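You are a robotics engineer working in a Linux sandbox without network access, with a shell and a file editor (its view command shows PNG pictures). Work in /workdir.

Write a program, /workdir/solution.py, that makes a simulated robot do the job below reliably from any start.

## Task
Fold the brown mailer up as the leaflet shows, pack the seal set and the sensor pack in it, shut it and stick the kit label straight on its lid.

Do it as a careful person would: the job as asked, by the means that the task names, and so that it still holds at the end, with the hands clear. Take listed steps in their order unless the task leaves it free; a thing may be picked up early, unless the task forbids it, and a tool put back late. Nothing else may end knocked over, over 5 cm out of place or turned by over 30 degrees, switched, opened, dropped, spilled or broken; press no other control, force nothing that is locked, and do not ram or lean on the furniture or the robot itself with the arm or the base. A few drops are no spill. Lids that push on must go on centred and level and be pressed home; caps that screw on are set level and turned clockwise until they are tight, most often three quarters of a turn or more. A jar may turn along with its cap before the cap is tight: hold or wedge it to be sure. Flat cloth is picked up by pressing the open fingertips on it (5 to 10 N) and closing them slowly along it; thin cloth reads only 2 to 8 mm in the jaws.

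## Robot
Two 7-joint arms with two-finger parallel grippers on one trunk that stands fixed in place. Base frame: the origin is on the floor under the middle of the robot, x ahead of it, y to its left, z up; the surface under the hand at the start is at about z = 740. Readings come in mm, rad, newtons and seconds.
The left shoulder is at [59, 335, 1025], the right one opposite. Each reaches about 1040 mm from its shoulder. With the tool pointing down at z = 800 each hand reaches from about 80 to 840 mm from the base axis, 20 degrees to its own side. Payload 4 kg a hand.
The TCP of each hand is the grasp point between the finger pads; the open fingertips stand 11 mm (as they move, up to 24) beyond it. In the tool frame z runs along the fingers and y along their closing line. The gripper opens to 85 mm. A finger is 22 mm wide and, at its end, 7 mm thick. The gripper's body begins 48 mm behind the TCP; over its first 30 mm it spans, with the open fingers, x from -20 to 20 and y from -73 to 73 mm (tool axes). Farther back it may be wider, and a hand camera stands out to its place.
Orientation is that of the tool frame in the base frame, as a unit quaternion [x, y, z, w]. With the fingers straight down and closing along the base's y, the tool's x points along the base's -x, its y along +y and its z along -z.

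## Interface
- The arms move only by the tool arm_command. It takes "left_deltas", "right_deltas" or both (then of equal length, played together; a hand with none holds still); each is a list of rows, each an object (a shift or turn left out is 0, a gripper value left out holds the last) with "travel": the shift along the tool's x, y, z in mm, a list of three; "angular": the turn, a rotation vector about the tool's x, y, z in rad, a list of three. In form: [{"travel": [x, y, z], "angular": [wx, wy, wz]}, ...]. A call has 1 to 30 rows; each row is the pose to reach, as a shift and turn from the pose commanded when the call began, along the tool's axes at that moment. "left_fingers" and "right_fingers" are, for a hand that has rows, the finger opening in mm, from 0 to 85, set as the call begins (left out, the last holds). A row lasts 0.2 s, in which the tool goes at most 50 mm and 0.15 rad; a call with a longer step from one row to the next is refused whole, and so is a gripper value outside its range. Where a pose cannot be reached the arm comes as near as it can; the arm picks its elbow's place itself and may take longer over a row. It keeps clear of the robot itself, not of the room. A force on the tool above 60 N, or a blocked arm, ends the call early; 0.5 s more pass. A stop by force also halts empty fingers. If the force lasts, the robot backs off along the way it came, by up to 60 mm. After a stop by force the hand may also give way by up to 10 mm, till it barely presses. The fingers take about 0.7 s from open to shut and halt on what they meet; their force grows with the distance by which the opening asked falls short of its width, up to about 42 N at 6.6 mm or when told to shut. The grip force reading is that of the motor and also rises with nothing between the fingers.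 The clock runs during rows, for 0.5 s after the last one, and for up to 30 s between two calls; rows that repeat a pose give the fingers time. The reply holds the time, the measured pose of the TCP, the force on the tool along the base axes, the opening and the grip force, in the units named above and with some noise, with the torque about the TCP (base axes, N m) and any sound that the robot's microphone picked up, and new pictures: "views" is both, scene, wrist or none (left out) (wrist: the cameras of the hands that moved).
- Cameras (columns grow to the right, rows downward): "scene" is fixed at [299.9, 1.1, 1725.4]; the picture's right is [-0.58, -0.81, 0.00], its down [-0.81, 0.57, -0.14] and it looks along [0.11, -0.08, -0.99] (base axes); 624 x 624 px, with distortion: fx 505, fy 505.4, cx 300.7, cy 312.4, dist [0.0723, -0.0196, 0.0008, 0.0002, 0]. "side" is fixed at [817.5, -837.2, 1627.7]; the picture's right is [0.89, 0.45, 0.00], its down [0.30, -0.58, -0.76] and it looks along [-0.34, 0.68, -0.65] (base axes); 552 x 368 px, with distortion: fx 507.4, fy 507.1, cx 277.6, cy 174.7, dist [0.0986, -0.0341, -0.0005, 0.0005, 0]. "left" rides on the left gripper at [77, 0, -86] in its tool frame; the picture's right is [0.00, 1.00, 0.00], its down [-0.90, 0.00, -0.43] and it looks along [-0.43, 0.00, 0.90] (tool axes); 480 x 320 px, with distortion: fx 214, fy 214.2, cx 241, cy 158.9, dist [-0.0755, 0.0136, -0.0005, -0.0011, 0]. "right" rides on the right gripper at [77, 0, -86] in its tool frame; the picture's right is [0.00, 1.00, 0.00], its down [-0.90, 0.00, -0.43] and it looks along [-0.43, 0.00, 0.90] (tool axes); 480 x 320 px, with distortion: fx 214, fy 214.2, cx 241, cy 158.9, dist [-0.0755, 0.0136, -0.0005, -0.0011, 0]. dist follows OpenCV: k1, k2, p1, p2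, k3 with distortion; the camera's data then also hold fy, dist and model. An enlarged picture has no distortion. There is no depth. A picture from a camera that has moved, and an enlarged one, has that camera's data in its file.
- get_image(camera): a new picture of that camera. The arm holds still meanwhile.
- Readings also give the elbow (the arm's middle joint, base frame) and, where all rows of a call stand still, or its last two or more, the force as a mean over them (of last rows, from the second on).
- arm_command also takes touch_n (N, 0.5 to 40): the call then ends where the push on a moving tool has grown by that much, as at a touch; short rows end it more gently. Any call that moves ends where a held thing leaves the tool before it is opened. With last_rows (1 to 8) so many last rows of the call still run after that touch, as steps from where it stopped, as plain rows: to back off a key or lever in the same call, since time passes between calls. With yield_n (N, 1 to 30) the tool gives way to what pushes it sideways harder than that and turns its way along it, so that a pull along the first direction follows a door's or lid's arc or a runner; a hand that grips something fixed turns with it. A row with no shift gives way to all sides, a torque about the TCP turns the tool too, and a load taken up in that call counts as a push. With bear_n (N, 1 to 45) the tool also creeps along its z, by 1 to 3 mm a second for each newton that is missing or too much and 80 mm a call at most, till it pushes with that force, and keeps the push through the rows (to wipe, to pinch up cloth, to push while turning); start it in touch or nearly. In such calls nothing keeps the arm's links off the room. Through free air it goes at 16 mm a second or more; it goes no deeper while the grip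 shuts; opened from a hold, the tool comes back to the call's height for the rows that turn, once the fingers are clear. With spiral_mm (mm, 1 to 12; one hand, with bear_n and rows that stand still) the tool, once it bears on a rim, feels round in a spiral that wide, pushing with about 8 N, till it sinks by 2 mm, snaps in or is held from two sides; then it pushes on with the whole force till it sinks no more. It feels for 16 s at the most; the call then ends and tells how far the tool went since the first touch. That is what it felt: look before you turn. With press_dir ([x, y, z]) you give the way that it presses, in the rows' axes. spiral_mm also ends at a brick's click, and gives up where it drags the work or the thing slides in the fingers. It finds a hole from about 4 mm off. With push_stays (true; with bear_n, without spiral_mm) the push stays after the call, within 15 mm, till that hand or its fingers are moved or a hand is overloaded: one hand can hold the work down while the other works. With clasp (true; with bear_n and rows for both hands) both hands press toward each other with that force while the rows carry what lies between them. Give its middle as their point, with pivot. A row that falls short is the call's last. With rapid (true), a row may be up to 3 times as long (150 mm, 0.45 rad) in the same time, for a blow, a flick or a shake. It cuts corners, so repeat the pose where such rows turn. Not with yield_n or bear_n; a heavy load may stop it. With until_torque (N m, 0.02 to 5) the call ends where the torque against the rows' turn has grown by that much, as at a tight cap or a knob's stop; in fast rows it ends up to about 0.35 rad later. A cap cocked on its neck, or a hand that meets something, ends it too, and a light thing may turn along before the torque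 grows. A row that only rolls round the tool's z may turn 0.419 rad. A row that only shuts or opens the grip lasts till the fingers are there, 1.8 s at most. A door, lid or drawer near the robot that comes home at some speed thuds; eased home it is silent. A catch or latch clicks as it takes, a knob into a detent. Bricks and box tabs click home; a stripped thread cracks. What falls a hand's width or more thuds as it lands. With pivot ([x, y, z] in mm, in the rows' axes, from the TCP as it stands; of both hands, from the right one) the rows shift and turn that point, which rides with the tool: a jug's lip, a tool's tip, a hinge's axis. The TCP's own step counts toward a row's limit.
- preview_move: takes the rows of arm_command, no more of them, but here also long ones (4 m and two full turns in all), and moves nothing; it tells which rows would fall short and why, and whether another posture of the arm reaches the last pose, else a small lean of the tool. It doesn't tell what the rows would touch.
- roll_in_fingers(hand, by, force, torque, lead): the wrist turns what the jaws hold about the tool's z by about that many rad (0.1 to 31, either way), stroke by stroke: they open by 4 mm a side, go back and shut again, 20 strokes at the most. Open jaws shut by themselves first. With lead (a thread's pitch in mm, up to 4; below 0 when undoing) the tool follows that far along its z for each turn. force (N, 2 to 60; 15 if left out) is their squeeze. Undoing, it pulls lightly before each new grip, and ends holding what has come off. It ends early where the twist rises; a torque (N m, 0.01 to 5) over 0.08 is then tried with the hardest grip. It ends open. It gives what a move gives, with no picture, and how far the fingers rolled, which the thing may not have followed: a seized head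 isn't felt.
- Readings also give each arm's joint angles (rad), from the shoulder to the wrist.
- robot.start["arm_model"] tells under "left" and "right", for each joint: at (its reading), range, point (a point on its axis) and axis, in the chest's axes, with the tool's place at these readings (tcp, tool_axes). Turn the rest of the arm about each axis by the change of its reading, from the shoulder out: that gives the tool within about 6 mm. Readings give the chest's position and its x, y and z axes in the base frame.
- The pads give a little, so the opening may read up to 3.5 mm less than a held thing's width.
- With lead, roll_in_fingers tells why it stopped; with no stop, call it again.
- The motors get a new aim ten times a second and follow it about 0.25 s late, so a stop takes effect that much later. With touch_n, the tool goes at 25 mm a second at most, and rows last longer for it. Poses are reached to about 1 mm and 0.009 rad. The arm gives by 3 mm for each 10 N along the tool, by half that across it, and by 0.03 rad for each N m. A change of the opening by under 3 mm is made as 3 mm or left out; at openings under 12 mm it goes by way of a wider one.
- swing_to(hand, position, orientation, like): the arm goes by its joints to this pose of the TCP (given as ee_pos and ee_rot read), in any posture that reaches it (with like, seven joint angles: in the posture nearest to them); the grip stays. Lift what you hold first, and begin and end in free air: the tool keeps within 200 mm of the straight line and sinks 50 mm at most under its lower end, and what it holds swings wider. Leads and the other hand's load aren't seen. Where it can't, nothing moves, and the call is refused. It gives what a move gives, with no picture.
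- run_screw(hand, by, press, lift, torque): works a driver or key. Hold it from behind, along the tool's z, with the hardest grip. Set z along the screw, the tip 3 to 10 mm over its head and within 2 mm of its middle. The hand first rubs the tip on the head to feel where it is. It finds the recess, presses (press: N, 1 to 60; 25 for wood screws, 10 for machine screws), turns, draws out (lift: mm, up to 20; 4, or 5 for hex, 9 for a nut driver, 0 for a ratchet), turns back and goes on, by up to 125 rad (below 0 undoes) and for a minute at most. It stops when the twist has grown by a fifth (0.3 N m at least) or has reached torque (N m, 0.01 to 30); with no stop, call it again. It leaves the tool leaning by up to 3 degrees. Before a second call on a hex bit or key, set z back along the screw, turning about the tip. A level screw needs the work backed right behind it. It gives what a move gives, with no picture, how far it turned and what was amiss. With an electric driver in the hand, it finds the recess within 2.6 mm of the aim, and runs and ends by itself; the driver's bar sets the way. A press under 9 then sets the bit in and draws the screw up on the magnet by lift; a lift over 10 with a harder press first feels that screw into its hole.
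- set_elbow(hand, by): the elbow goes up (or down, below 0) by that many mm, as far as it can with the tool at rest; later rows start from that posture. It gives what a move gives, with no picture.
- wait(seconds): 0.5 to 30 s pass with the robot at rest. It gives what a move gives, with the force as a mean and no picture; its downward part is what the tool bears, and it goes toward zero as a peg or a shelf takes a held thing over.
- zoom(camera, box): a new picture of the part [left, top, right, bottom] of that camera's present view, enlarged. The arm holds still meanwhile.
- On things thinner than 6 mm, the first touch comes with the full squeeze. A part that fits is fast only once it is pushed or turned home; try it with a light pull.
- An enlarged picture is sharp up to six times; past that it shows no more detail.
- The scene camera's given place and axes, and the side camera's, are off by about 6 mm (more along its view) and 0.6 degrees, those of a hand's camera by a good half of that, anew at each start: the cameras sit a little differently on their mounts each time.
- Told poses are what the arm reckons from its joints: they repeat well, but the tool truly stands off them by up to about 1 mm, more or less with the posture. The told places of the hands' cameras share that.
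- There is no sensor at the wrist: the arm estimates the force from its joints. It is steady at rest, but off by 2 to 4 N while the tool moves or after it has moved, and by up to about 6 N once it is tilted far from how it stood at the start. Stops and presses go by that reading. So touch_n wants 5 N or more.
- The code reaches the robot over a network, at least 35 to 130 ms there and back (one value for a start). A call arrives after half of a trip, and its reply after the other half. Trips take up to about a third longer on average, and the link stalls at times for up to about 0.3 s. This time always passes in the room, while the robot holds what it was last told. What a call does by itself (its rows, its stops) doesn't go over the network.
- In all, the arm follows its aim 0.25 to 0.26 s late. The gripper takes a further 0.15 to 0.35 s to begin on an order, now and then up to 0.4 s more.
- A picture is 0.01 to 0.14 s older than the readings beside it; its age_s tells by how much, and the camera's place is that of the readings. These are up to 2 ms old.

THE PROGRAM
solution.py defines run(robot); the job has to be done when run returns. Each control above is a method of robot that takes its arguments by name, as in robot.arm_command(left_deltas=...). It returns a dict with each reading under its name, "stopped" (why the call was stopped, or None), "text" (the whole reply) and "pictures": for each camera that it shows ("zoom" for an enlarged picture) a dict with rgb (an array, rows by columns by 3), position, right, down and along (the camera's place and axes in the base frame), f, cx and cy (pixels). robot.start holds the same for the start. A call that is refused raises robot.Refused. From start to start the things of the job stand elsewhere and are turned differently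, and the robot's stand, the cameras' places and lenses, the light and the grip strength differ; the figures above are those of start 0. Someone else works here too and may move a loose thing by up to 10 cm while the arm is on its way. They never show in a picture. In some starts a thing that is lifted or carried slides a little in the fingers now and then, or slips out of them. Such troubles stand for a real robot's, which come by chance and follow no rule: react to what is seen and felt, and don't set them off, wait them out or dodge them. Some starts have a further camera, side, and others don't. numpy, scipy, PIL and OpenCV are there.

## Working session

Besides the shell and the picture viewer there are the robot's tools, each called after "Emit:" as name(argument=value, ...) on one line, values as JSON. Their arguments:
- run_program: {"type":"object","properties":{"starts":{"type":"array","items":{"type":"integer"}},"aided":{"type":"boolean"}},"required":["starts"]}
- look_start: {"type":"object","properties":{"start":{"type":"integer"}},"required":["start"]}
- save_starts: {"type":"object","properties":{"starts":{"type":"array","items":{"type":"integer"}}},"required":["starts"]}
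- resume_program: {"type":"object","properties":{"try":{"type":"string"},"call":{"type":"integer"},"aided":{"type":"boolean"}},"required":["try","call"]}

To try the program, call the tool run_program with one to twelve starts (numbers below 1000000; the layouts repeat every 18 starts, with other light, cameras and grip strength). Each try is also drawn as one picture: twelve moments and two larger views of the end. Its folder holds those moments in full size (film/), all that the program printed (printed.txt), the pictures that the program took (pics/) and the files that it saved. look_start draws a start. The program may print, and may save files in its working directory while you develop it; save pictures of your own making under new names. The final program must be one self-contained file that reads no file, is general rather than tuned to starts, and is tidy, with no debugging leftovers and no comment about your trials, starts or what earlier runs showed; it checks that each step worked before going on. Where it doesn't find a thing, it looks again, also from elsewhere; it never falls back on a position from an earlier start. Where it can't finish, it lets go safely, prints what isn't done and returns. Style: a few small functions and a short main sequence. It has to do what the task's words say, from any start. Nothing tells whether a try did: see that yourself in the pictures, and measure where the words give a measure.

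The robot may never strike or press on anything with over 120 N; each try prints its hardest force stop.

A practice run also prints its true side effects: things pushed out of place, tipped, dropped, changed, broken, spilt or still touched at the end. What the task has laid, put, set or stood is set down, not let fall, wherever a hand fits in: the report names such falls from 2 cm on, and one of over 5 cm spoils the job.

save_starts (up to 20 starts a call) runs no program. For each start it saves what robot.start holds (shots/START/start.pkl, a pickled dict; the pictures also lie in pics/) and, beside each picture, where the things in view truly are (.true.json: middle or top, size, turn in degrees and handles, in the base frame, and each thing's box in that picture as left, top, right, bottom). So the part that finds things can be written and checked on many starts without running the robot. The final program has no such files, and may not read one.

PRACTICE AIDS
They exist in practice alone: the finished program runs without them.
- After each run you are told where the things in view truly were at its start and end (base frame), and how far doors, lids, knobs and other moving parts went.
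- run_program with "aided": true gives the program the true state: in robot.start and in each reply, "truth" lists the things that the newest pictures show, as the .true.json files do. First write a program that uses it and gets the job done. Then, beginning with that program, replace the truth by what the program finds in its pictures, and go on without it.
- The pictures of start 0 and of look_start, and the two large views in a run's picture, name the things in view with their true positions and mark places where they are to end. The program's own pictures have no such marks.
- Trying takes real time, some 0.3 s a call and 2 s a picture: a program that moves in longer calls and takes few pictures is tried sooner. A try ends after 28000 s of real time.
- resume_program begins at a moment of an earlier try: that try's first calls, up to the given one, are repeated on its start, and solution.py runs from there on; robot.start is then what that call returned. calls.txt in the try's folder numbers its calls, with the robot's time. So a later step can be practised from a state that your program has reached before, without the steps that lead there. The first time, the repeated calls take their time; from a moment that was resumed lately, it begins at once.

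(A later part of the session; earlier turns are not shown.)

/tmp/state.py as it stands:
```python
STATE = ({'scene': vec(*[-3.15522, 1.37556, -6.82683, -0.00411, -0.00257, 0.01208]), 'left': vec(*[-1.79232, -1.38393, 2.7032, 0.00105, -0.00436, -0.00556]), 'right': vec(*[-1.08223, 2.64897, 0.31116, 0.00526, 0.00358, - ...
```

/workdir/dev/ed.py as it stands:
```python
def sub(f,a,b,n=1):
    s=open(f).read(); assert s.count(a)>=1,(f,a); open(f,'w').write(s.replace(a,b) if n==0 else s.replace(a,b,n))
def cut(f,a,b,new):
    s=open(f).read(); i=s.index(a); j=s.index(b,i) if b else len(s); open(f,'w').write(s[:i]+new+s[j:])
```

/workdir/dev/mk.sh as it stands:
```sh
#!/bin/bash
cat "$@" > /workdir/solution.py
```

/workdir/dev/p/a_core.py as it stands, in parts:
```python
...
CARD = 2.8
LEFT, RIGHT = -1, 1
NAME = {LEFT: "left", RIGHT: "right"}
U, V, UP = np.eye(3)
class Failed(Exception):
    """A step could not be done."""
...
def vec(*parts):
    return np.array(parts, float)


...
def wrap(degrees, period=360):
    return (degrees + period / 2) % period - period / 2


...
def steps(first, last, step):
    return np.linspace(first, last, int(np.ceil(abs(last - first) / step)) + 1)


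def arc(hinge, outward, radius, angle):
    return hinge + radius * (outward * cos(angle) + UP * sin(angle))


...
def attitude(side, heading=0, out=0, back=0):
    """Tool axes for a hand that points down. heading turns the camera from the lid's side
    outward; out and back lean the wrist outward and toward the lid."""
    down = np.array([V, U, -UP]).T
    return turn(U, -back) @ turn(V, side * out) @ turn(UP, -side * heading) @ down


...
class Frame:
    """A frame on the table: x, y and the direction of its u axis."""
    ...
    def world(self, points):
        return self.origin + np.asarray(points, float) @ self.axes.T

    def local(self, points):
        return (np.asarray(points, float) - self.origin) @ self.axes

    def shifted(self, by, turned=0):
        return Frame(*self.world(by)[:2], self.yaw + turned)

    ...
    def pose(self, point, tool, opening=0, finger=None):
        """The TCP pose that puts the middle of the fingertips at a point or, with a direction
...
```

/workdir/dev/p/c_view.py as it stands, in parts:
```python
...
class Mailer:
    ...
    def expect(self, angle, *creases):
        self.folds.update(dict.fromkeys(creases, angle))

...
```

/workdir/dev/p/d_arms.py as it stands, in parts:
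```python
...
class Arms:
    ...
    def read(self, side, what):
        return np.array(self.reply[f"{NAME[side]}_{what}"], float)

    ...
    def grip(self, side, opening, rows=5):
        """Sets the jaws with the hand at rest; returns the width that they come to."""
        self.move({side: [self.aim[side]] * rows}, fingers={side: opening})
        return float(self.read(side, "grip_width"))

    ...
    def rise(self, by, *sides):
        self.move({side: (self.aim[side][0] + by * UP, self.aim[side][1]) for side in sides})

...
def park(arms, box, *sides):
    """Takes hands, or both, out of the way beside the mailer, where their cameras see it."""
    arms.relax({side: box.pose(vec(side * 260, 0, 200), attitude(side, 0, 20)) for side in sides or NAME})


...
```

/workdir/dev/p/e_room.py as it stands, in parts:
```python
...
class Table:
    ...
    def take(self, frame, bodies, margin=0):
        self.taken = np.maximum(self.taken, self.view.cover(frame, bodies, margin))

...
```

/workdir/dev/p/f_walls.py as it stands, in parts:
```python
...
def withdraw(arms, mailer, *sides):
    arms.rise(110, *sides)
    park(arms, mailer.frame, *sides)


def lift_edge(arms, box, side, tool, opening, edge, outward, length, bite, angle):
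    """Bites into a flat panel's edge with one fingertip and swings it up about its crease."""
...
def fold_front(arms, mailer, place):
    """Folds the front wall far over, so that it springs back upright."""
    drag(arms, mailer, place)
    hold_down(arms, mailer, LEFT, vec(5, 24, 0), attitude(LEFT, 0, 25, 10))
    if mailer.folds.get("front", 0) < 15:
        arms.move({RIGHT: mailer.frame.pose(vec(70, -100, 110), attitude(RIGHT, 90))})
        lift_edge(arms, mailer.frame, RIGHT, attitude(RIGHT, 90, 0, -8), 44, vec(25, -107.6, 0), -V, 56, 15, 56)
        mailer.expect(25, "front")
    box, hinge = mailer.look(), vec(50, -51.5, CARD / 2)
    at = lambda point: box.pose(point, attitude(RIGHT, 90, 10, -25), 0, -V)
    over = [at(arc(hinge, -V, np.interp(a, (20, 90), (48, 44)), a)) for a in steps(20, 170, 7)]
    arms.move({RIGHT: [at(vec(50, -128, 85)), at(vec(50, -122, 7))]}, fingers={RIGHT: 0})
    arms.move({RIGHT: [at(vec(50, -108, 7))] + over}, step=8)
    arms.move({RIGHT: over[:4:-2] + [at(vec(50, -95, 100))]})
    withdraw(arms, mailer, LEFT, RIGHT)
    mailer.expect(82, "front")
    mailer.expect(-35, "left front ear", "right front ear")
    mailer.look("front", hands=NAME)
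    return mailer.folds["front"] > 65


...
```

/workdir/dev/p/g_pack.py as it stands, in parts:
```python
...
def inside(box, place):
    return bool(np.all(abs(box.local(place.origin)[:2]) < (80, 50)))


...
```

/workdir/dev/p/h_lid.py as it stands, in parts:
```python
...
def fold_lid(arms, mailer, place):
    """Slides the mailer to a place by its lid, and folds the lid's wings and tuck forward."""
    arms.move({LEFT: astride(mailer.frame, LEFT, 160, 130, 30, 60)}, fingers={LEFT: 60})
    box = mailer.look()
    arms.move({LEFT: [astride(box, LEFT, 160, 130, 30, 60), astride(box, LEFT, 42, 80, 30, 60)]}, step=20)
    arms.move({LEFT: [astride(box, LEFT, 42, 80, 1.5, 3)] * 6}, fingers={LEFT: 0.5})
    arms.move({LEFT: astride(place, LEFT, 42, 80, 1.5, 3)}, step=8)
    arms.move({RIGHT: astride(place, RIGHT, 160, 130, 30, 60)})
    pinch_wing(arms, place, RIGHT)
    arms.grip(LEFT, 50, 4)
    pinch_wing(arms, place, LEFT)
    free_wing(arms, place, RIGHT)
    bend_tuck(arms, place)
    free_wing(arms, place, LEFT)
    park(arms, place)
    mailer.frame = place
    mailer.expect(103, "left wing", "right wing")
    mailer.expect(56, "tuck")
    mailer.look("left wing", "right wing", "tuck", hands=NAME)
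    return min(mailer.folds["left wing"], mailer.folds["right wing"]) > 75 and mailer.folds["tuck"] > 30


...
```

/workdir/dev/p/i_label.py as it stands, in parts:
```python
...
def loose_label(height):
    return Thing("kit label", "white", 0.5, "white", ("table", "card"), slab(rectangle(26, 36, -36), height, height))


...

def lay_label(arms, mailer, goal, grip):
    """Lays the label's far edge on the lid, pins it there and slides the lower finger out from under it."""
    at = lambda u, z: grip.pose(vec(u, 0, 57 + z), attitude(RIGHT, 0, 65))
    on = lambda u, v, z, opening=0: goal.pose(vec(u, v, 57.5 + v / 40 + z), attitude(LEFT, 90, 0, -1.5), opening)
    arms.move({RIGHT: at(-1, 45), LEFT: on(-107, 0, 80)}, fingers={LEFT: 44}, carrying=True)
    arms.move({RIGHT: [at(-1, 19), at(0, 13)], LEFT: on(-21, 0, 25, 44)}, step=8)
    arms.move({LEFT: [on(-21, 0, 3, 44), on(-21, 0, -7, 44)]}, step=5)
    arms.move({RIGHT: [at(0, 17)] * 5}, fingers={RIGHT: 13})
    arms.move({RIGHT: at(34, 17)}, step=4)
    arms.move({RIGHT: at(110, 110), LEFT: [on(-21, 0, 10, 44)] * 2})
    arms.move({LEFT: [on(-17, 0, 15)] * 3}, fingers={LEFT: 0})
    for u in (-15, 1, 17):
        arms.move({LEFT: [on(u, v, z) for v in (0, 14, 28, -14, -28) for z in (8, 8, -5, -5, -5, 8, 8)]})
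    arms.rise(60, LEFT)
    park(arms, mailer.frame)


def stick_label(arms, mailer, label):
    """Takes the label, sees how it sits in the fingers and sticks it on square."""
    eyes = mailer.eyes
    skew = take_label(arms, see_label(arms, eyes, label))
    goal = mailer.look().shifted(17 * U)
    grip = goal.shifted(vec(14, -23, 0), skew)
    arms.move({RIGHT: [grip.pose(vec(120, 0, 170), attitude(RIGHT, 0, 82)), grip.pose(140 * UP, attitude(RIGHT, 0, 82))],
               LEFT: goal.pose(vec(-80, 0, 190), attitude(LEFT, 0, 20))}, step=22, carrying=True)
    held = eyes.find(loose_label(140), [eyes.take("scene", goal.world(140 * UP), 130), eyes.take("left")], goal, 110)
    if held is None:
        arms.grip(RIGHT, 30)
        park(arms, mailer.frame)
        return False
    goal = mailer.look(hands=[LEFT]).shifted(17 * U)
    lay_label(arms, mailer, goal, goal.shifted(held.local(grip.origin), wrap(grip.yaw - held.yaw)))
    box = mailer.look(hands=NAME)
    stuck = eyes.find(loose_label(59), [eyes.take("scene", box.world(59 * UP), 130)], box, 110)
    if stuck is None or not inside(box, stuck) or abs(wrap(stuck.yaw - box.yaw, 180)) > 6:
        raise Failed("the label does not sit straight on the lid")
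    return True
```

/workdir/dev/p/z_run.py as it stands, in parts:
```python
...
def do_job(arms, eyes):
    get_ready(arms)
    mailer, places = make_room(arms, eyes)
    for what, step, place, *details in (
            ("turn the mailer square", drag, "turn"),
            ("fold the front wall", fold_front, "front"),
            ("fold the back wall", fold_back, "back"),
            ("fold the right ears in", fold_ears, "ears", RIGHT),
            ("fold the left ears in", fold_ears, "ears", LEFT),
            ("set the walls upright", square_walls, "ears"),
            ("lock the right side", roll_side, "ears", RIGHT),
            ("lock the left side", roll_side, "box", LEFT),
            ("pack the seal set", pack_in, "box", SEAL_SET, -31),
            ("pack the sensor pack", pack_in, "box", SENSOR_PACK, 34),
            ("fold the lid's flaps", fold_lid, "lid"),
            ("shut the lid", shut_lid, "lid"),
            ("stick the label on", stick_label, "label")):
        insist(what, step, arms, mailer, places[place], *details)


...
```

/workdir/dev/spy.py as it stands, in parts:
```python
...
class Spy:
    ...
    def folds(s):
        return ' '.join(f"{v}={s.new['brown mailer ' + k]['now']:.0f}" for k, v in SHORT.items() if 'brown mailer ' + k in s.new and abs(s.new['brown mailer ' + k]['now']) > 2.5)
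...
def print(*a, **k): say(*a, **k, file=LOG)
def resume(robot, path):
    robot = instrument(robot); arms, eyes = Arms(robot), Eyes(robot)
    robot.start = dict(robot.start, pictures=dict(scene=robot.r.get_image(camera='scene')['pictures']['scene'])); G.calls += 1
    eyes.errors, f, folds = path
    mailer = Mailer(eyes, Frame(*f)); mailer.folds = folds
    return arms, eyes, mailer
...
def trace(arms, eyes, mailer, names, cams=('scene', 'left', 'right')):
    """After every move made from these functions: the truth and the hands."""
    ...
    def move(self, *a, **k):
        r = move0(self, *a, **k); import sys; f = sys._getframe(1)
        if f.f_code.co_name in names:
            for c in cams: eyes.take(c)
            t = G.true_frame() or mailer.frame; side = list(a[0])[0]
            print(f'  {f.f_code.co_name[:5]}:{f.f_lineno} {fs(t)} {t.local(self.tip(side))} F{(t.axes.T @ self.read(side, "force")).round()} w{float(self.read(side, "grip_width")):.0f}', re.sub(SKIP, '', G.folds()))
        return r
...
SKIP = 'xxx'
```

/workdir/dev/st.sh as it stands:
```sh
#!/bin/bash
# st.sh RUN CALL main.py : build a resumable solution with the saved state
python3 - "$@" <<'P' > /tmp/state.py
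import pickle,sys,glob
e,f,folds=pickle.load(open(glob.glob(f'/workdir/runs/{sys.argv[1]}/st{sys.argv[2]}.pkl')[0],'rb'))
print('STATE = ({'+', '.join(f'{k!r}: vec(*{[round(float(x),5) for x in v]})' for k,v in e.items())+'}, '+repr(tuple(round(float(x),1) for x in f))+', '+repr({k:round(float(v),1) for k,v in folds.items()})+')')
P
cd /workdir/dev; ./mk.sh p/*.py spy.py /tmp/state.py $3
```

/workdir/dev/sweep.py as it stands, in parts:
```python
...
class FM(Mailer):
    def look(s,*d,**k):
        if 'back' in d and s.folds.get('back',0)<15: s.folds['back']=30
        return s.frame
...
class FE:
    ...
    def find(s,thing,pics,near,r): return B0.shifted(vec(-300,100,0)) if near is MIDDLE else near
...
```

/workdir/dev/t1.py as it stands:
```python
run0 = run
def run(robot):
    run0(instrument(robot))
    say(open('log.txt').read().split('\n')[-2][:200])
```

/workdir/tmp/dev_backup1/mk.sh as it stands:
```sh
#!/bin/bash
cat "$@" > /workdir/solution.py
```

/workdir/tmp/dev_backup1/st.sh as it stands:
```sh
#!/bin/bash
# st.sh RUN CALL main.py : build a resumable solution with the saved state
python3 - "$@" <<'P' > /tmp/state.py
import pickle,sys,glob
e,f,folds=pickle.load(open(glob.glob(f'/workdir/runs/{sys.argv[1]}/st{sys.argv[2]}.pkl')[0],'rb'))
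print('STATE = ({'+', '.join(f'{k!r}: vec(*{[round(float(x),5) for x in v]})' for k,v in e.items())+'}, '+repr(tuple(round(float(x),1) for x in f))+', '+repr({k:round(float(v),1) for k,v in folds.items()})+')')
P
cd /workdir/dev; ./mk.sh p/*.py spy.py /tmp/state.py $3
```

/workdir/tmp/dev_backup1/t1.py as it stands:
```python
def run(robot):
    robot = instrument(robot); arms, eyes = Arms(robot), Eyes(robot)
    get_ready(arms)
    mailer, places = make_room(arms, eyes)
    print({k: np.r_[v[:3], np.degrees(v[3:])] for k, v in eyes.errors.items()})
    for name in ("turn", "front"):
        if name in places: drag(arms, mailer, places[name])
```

```bash
cd /workdir/dev; grep -B1 -A3 "RETRY #372" ../runs/064_start20/log.txt | cut -c1-220;  grep -E '^(3[3-9]|4[01]) ' ../runs/064_start20/joints.txt | sed 's/| r .*//' | cut -c1-150; grep -E '^(47[2-9]|480) ' ../runs/064_start19/joints.txt | sed 's/\] [-0-9. ]* F/] F/g' | cut -c1-150; grep -h "fold_lid" ../runs/064_start1[89]/log.txt | cut -c1-220; sed -n 1,40p dry.py
```

```text
 #372 t741 fold_lid:1042 (426,74,-87) err[1.3 0.6 0.1] left wing~98 right wing~106 tuck~25 | lid=4 tuck=27 rfe=89 rbe=89 lO=90 lT=78 rO=90 rT=90 rI=89 lW=104 rW=103
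   RETRY #372 fold the lid's flaps
 #398 t798 fold_lid:1042 (426,88,-88) err[1.2 0.5 0.4] left wing~106 right wing~105 tuck~57 | tuck=58 rfe=89 lbe=90 rbe=89 lO=90 lT=77 rO=90 rT=89 rI=90 lW=104 rW=103
 #418 t834 shut_lid:1072 (420,88,-87) err[1.4 0.2 0.1] lid~90 | lfe=90 rfe=89 lbe=90 rbe=89 lO=90 lT=77 lI=102 rO=90 rT=89 rI=90 lW=103
 #420 see_label:1086 kit  (519,-386,-95) err[ 0.2  0.5 -0.1]
35 pick:631 l [264. 215. 842.] 0.34 0.36 -0.18 2.27 0.05 0.72 -0.18 F[1. 2. 0.] w65 
37 pick:635 l [262. 215. 794.] 0.36 0.50 -0.15 2.33 0.07 0.53 -0.23 F[ 0.  0. -0.] w65 
38 pick:636 l [261. 215. 768.] 0.38 0.58 -0.13 2.35 0.09 0.43 -0.24 F[ 0.  1. -1.] w65 
39 pick:636 l [261. 215. 768.] 0.38 0.58 -0.13 2.35 0.09 0.43 -0.24 F[ 0.  1. -1.] w35 
40 pick:638 l [261. 215. 768.] 0.38 0.58 -0.13 2.35 0.09 0.43 -0.24 F[ 0.  1. -1.] w65 
41 pick:639 l [261. 215. 913.] 0.31 0.18 -0.19 2.18 0.00 0.98 -0.16 F[-0.  1. -0.] w65 
472 lay_label:1115 l [416.  92. 820.] F[-2.  1. 15.] w43 | r [399.   0. 825.] F[-1.  1.  2.] w13 |
473 lay_label:1116 l [414.  93. 830.] F[ 0. -2. -1.] w41 | r [401. -43. 878.] F[-0.  1.  3.] w13 |
474 lay_label:1116 l [414.  93. 830.] F[-0. -2. -1.] w44 | r [404. -75. 917.] F[-1. -0.  3.] w13 |
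475 lay_label:1117 l [414.  89. 836.] F[-1. -0.  0.] w0 | r [404. -74. 917.] F[-1. -0.  3.] w13 |
476 lay_label:1119 l [385.  85. 828.] F[-1. -0.  1.] w0 | r [404. -74. 917.] F[-1. -1.  2.] w13 |
477 lay_label:1119 l [386.  86. 829.] F[-1.  0. -0.] w0 | r [404. -74. 917.] F[-0. -1.  2.] w13 |
478 lay_label:1119 l [386.  70. 828.] F[ 0. -2.  1.] w0 | r [404. -75. 917.] F[-0. -0.  2.] w13 |
479 lay_label:1119 l [387.  69. 828.] F[-1. -1. -0.] w0 | r [404. -75. 917.] F[-0.  0.  2.] w13 |
480 lay_label:1119 l [416.  55. 822.] F[-1. -0.  4.] w0 | r [404. -74. 917.] F[-0. -0.  2.] w13 |
 #370 t704 fold_lid:1042 (421,94,-89) err[-0.  -1.1  0.1] left wing~102 right wing~105 tuck~57 | tuck=56 rfe=90 rbe=90 lO=90 lT=83 rO=90 rT=80 rI=100 lW=103 rW=103
 #433 t861 fold_lid:1042 (424,89,-88) err[ 0.7 -0.7 -0.1] left wing~101 right wing~103 tuck~56 | tuck=56 rfe=89 rbe=90 lO=90 lT=83 rO=90 rT=83 rI=97 lW=104 rW=103
"""Dry run: integrates the rows, prints the gaps between hands and card."""
import sys; sys.path.insert(0, '/workdir/dev')
import geom as G
import numpy as np
from scipy.spatial.transform import Rotation as Ro
N = {'left': -1, 'right': 1}
class Dry:
    Refused = Exception; hands = True
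    def __init__(s, box, poses, ang, limit=8, skip=()):
        s.box, s.ang, s.limit, s.skip = box, dict(ang), limit, set(skip)
        s.P = {n: poses[k] for n, k in N.items()}; s.w = {'left': 0., 'right': 0.}; s.n = 0; s.start = s.reply(); s.calls = 0; s.T = {}
    def reply(s):
        r = {'stopped': None, 'text': '', 't': 0, 'pictures': {}}
        for n in N:
            r[n + '_ee_pos'] = s.P[n][0].tolist(); r[n + '_ee_rot'] = Ro.from_matrix(s.P[n][1]).as_quat().tolist()
            r[n + '_grip_width'] = s.w[n]; r[n + '_force'] = [0, 0, 0]; r[n + '_joint angles'] = [0] * 7; r[n + '_grip_force'] = 0
        return r
    def hand(s, n):
        p, R = s.P[n]; return G.placed((s.box.local(p), s.box.axes.T @ R), s.w[n])
    def arm_command(s, **a):
        s.n += 1; P0 = dict(s.P); best = {}; reach = []
        pans = {k: G.panel_points(k, p) for k, p in G.panels(s.ang).items() if k not in s.skip}
        for n in N:
            if n + '_fingers' in a: s.w[n] = a[n + '_fingers']
        count = max(len(a.get(n + '_deltas', [])) for n in N); last = {}
        for i in range(count):
            moved = False
            for n in N:
                if n + '_deltas' in a:
                    d = a[n + '_deltas'][i]; p, R = P0[n]
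                    assert np.linalg.norm(p + R @ d['travel'] - s.P[n][0]) < 50.01
                    new = (p + R @ d['travel'], R @ Ro.from_rotvec(d['angular']).as_matrix()); old = s.P[n]
                    if i and np.allclose(new[0], old[0]) and np.allclose(new[1], old[1]): continue
                    moved = True
                    for k in ((0.5, 1) if np.linalg.norm(new[0] - old[0]) > 16 else (1,)):
                        s.P[n] = (old[0] + k * (new[0] - old[0]), new[1]); H = s.hand(n)
                        for name, Q in pans.items():
                            c = Q.mean(0); r = np.linalg.norm(Q - c, axis=1).max()
                            for b in H:
                                if np.linalg.norm(b[1] - c) - r - np.linalg.norm(b[3]) < s.limit:
```

```bash
cd /workdir/dev; python3 - <<'E'
from ed import *
f='p/f_walls.py'
cut(f,'        lift_edge(arms, mailer.frame, RIGHT','    withdraw(arms, mailer, LEFT, RIGHT)\n    mailer.expect(82','''        lift_edge(arms, mailer.frame, RIGHT, attitude(RIGHT, 90, 0, -8), 44, vec(30, -107.6, 0), -V, 56, 15, 72)
        mailer.expect(33, "front")
    box, hinge = mailer.look(), vec(50, -51.5, CARD / 2)
    at = lambda point, lean=-8: box.pose(point, attitude(RIGHT, 90, 10, lean))
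    over = [at(arc(hinge, -V, np.interp(a, (20, 90), (48, 44)), a), np.interp(a, (70, 150), (-8, -25))) for a in steps(20, 170, 7)]
    arms.move({RIGHT: [at(vec(50, -124, 85)), at(vec(50, -122, 9))]}, fingers={RIGHT: 0})
    arms.move({RIGHT: [at(vec(50, -108, 9))] + over}, step=8)
    arms.move({RIGHT: over[:4:-2] + [at(vec(50, -95, 100))]})
''')
sub('p/h_lid.py','mailer.folds["tuck"] > 30','mailer.folds["tuck"] > 42')
f='p/i_label.py'
cut(f,'    arms.move({LEFT: [on(-17, 0, 15)] * 3}','def stick_label','''    arms.rise(60, LEFT)


def label_on_lid(arms, mailer):
    park(arms, mailer.frame)
    box, eyes = mailer.look(hands=NAME), mailer.eyes
    label = eyes.find(loose_label(59), [eyes.take("scene", box.world(59 * UP), 130), eyes.take("left")], box, 110)
    return Frame(label.x, label.y, box.yaw + wrap(label.yaw - box.yaw, 180)) if label and inside(box, label) else None


def press_label(arms, mailer, _):
    """Pats the label down all over."""
    label = label_on_lid(arms, mailer)
    if label is None or abs(wrap(label.yaw - mailer.frame.yaw)) > 6:
        raise Failed("the label does not sit straight on the lid")
    arms.move({LEFT: [on_lid(label, -15, 0, 60), on_lid(label, -15, 0, 10)]}, fingers={LEFT: 0})
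    for u in (-15, 1, 17):
        arms.move({LEFT: [on_lid(label, u, v, z) for v in (0, 14, 28, -14, -28) for z in (8, 4, 2, 0, -2, -4, -4, -4, 8)]})
    arms.rise(60, LEFT)
    return label_on_lid(arms, mailer) is not None


''')
cut(f,'def lay_label','    arms.move({RIGHT: at(-1, 45)','''def on_lid(frame, u, v, z, opening=0):
    return frame.pose(vec(u, v, 57.5 + v / 40 + z), attitude(LEFT, 90, 0, -1.5), opening)


def lay_label(arms, goal, grip):
    """Lays the label's far edge on the lid, pins it there and slides the lower finger out from under it."""
    at = lambda u, z: grip.pose(vec(u, 0, 57 + z), attitude(RIGHT, 0, 65))
    on = lambda u, z: on_lid(goal, u, 0, z, 44)
''')
cut(f,'    arms.move({RIGHT: at(-1, 45)','    arms.rise(60','''    arms.move({RIGHT: at(-1, 45), LEFT: on(-107, 80)}, fingers={LEFT: 44}, carrying=True)
    arms.move({RIGHT: [at(-1, 19), at(0, 13)], LEFT: on(-21, 25)}, step=8)
    arms.move({LEFT: [on(-21, z) for z in (8, 4, 2, 0, -2, -4, -7)]}, step=6)
    arms.move({RIGHT: [at(0, 17)] * 5}, fingers={RIGHT: 13})
    arms.move({RIGHT: at(34, 17)}, step=4)
    arms.move({RIGHT: at(110, 110), LEFT: [on(-21, 10)] * 2})
''')
cut(f,'    lay_label(arms, mailer, goal',None,'''    lay_label(arms, goal, goal.shifted(held.local(grip.origin), wrap(grip.yaw - held.yaw)))
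    return label_on_lid(arms, mailer) is not None


''')
sub(f,'''    eyes = mailer.eyes
    skew''','''    if label_on_lid(arms, mailer):
        return True
    eyes = mailer.eyes
    skew''')
sub('p/z_run.py','''stick_label, "label")):''','''stick_label, "label"),
            ("press the label down", press_label, "label")):''')
E
cat > t2.py <<'E'
def run(robot):
    global SKIP; SKIP = r'\b(lid|tuck|l[OTI])=\S+ ?'
    arms, eyes, mailer = resume(robot, STATE)
    park(arms, mailer.frame)
    trace(arms, eyes, mailer, ('fold_front','lift_edge'), ['scene', 'right', 'left'])
    print(fold_front(arms, mailer, Frame(352,100)))
    say(open('log.txt').read())
E
ls ../runs/064_start35/st[45]?.pkl
```

```text
../runs/064_start35/st43.pkl
../runs/064_start35/st45.pkl
../runs/064_start35/st51.pkl
../runs/064_start35/st52.pkl
../runs/064_start35/st54.pkl
```

```bash
cd /workdir/dev; ./st.sh 064_start35 52 t2.py
```

```text
(no output)
```

Emit:
resume_program(try="064_start35", call=52, aided=true)

```text
start 35: the program ran to its end; ended at 144 s after 49 calls; force stops 0; side effects: none; picture: runs/065_start35/film.png
truly, at the start (base frame, mm): brown mailer middle [333.0, 135.0, 741.0], turned -114.0 degrees; seal set middle [328.0, 446.0, 748.0], turned 61.0 degrees; brown mailer inside top [337.0, 134.0, 743.0], turned -114.0 degrees; sensor pack middle [561.0, 332.0, 748.0], turned -119.0 degrees; kit label middle [390.0, -220.0, 815.0], turned -72.0 degrees; brown mailer right lid wing middle [440.0, -18.0, 741.0], turned to 0.0 degrees (shut 90.0, open 0.0); label dispenser middle [471.0, -194.0, 797.0], turned -72.0 degrees; brown mailer right back ear middle [362.0, 6.0, 741.0], turned to 0.0 degrees (shut 90.0, open 0.0); brown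 mailer lid middle [478.0, 72.0, 741.0], turned to -0.0 degrees (shut 90.0, open 0.0); brown mailer tuck flap middle [547.0, 42.0, 741.0], turned to -0.0 degrees (shut 90.0, open 0.0); brown mailer back wall middle [407.0, 103.0, 741.0], turned to -0.0 degrees (shut 90.0, open 0.0); brown mailer right outer wall middle [286.0, 28.0, 741.0], turned to -0.0 degrees (shut 90.0, open 0.0); brown mailer right wall top middle [274.0, -1.0, 741.0], turned to -0.0 degrees (shut 90.0, open 0.0); brown mailer right inner wall middle [261.0, -29.0, 741.0], turned to -0.0 degrees (shut 90.0, open 0.0); brown mailer left lid wing middle [518.0, 161.0, 741.0], turned to 0.0 degrees (shut 90.0, open 0.0); leaflet middle [737.0, 74.0, 873.0], turned -83.0 degrees
truly, at the end (base frame, mm): brown mailer middle [358.0, 99.0, 742.0], turned -88.0 degrees; seal set middle [542.0, 507.0, 748.0], turned 0.0 degrees; brown mailer inside top [362.0, 99.0, 743.0], turned -88.0 degrees; sensor pack middle [760.0, 417.0, 748.0], turned -180.0 degrees; kit label middle [390.0, -220.0, 815.0], turned -72.0 degrees; label dispenser middle [471.0, -194.0, 797.0], turned -72.0 degrees; brown mailer left inner wall middle [353.0, 279.0, 742.0], turned to -0.0 degrees (shut 90.0, open 0.0); brown mailer right inner wall middle [364.0, -81.0, 742.0], turned to 0.0 degrees (shut 90.0, open 0.0); brown mailer left wall top middle [354.0, 248.0, 742.0], turned to -0.0 degrees (shut 90.0, open 0.0); brown mailer right wall top middle [363.0, -50.0, 742.0], turned to 0.0 degrees (shut 90.0, open 0.0); brown mailer right front ear middle [294.0, -6.0, 767.0], turned to -36.2 degrees (shut 90.0, open 0.0); brown mailer left front ear middle [287.0, 200.0, 767.0], turned to -36.2 degrees (shut 90.0, open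 0.0); brown mailer left outer wall middle [355.0, 216.0, 742.0], turned to 0.1 degrees (shut 90.0, open 0.0); brown mailer right outer wall middle [362.0, -18.0, 742.0], turned to 0.2 degrees (shut 90.0, open 0.0); brown mailer left back ear middle [434.0, 209.0, 742.0], turned to 0.3 degrees (shut 90.0, open 0.0); brown mailer right back ear middle [440.0, -6.0, 742.0], turned to 0.2 degrees (shut 90.0, open 0.0)
truly, parts that move: brown mailer right lid wing turns from 90 (shut) to 0 (open) degrees: 0 at the start, 0 to 0 on the way, 0 at the end; brown mailer right back ear turns from 90 (shut) to 0 (open) degrees: 0 at the start, 0 to 0.2 on the way, 0.2 at the end; brown mailer lid turns from 90 (shut) to 0 (open) degrees: -0 at the start, -0.1 to -0 on the way, -0.1 at the end; brown mailer tuck flap turns from 90 (shut) to 0 (open) degrees: -0 at the start, -0 to -0 on the way, -0 at the end; brown mailer back wall turns from 90 (shut) to 0 (open) degrees: -0 at the start, -0 to 0.2 on the way, 0.1 at the end; brown mailer right outer wall turns from 90 (shut) to 0 (open) degrees: -0 at the start, -0 to 0.3 on the way, 0.2 at the end; brown mailer right wall top turns from 90 (shut) to 0 (open) degrees: -0 at the start, -0 to -0 on the way, 0 at the end; brown mailer right inner wall turns from 90 (shut) to 0 (open) degrees: -0 at the start, -0 to -0 on the way, 0 at the end
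  fold_:726 (353,99,-89) [  69.5 -102.2  110.3] F[-0. -1. -0.] w0 
  lift_:711 (353,99,-89) [ 29.6 -97.4   6.9] F[ 1. -1. -1.] w44 
  lift_:712 (356,99,-89) [ 29.7 -83.8   3.3] F[  2. -14.   4.] w47 
  lift_:717 (360,99,-88) [ 29.8 -57.1  50.5] F[  7. -16.  14.] w48 F=58
  lift_:718 (360,99,-88) [ 28.6 -68.2  97.8] F[ 1. -0. -1.] w44 F=26
  fold_:732 (360,99,-88) [  49.6 -122.7    8.9] F[ 1. -1. -0.] w0 F=26
  fold_:733 (360,98,-88) [ 49.3 -14.5  22.6] F[  6. -16.  27.] w0 F=161 lfe=-75 rfe=-75
  fold_:734 (360,98,-88) [ 48.6 -95.5  99.6] F[ 1. -0. -2.] w0 F=83 lfe=-36 rfe=-36
 #49 t144 fold_front:738 (358,99,272) err[ 0.2 -0.8  0. ] front~82 | lfe=-36 rfe=-36
True
```

```bash
cd /workdir/dev; ./mk.sh p/*.py spy.py t1.py; python3 -c "exec(open('/workdir/solution.py').read())"; rm -f log.txt joints.txt
```

```text
(no output)
```

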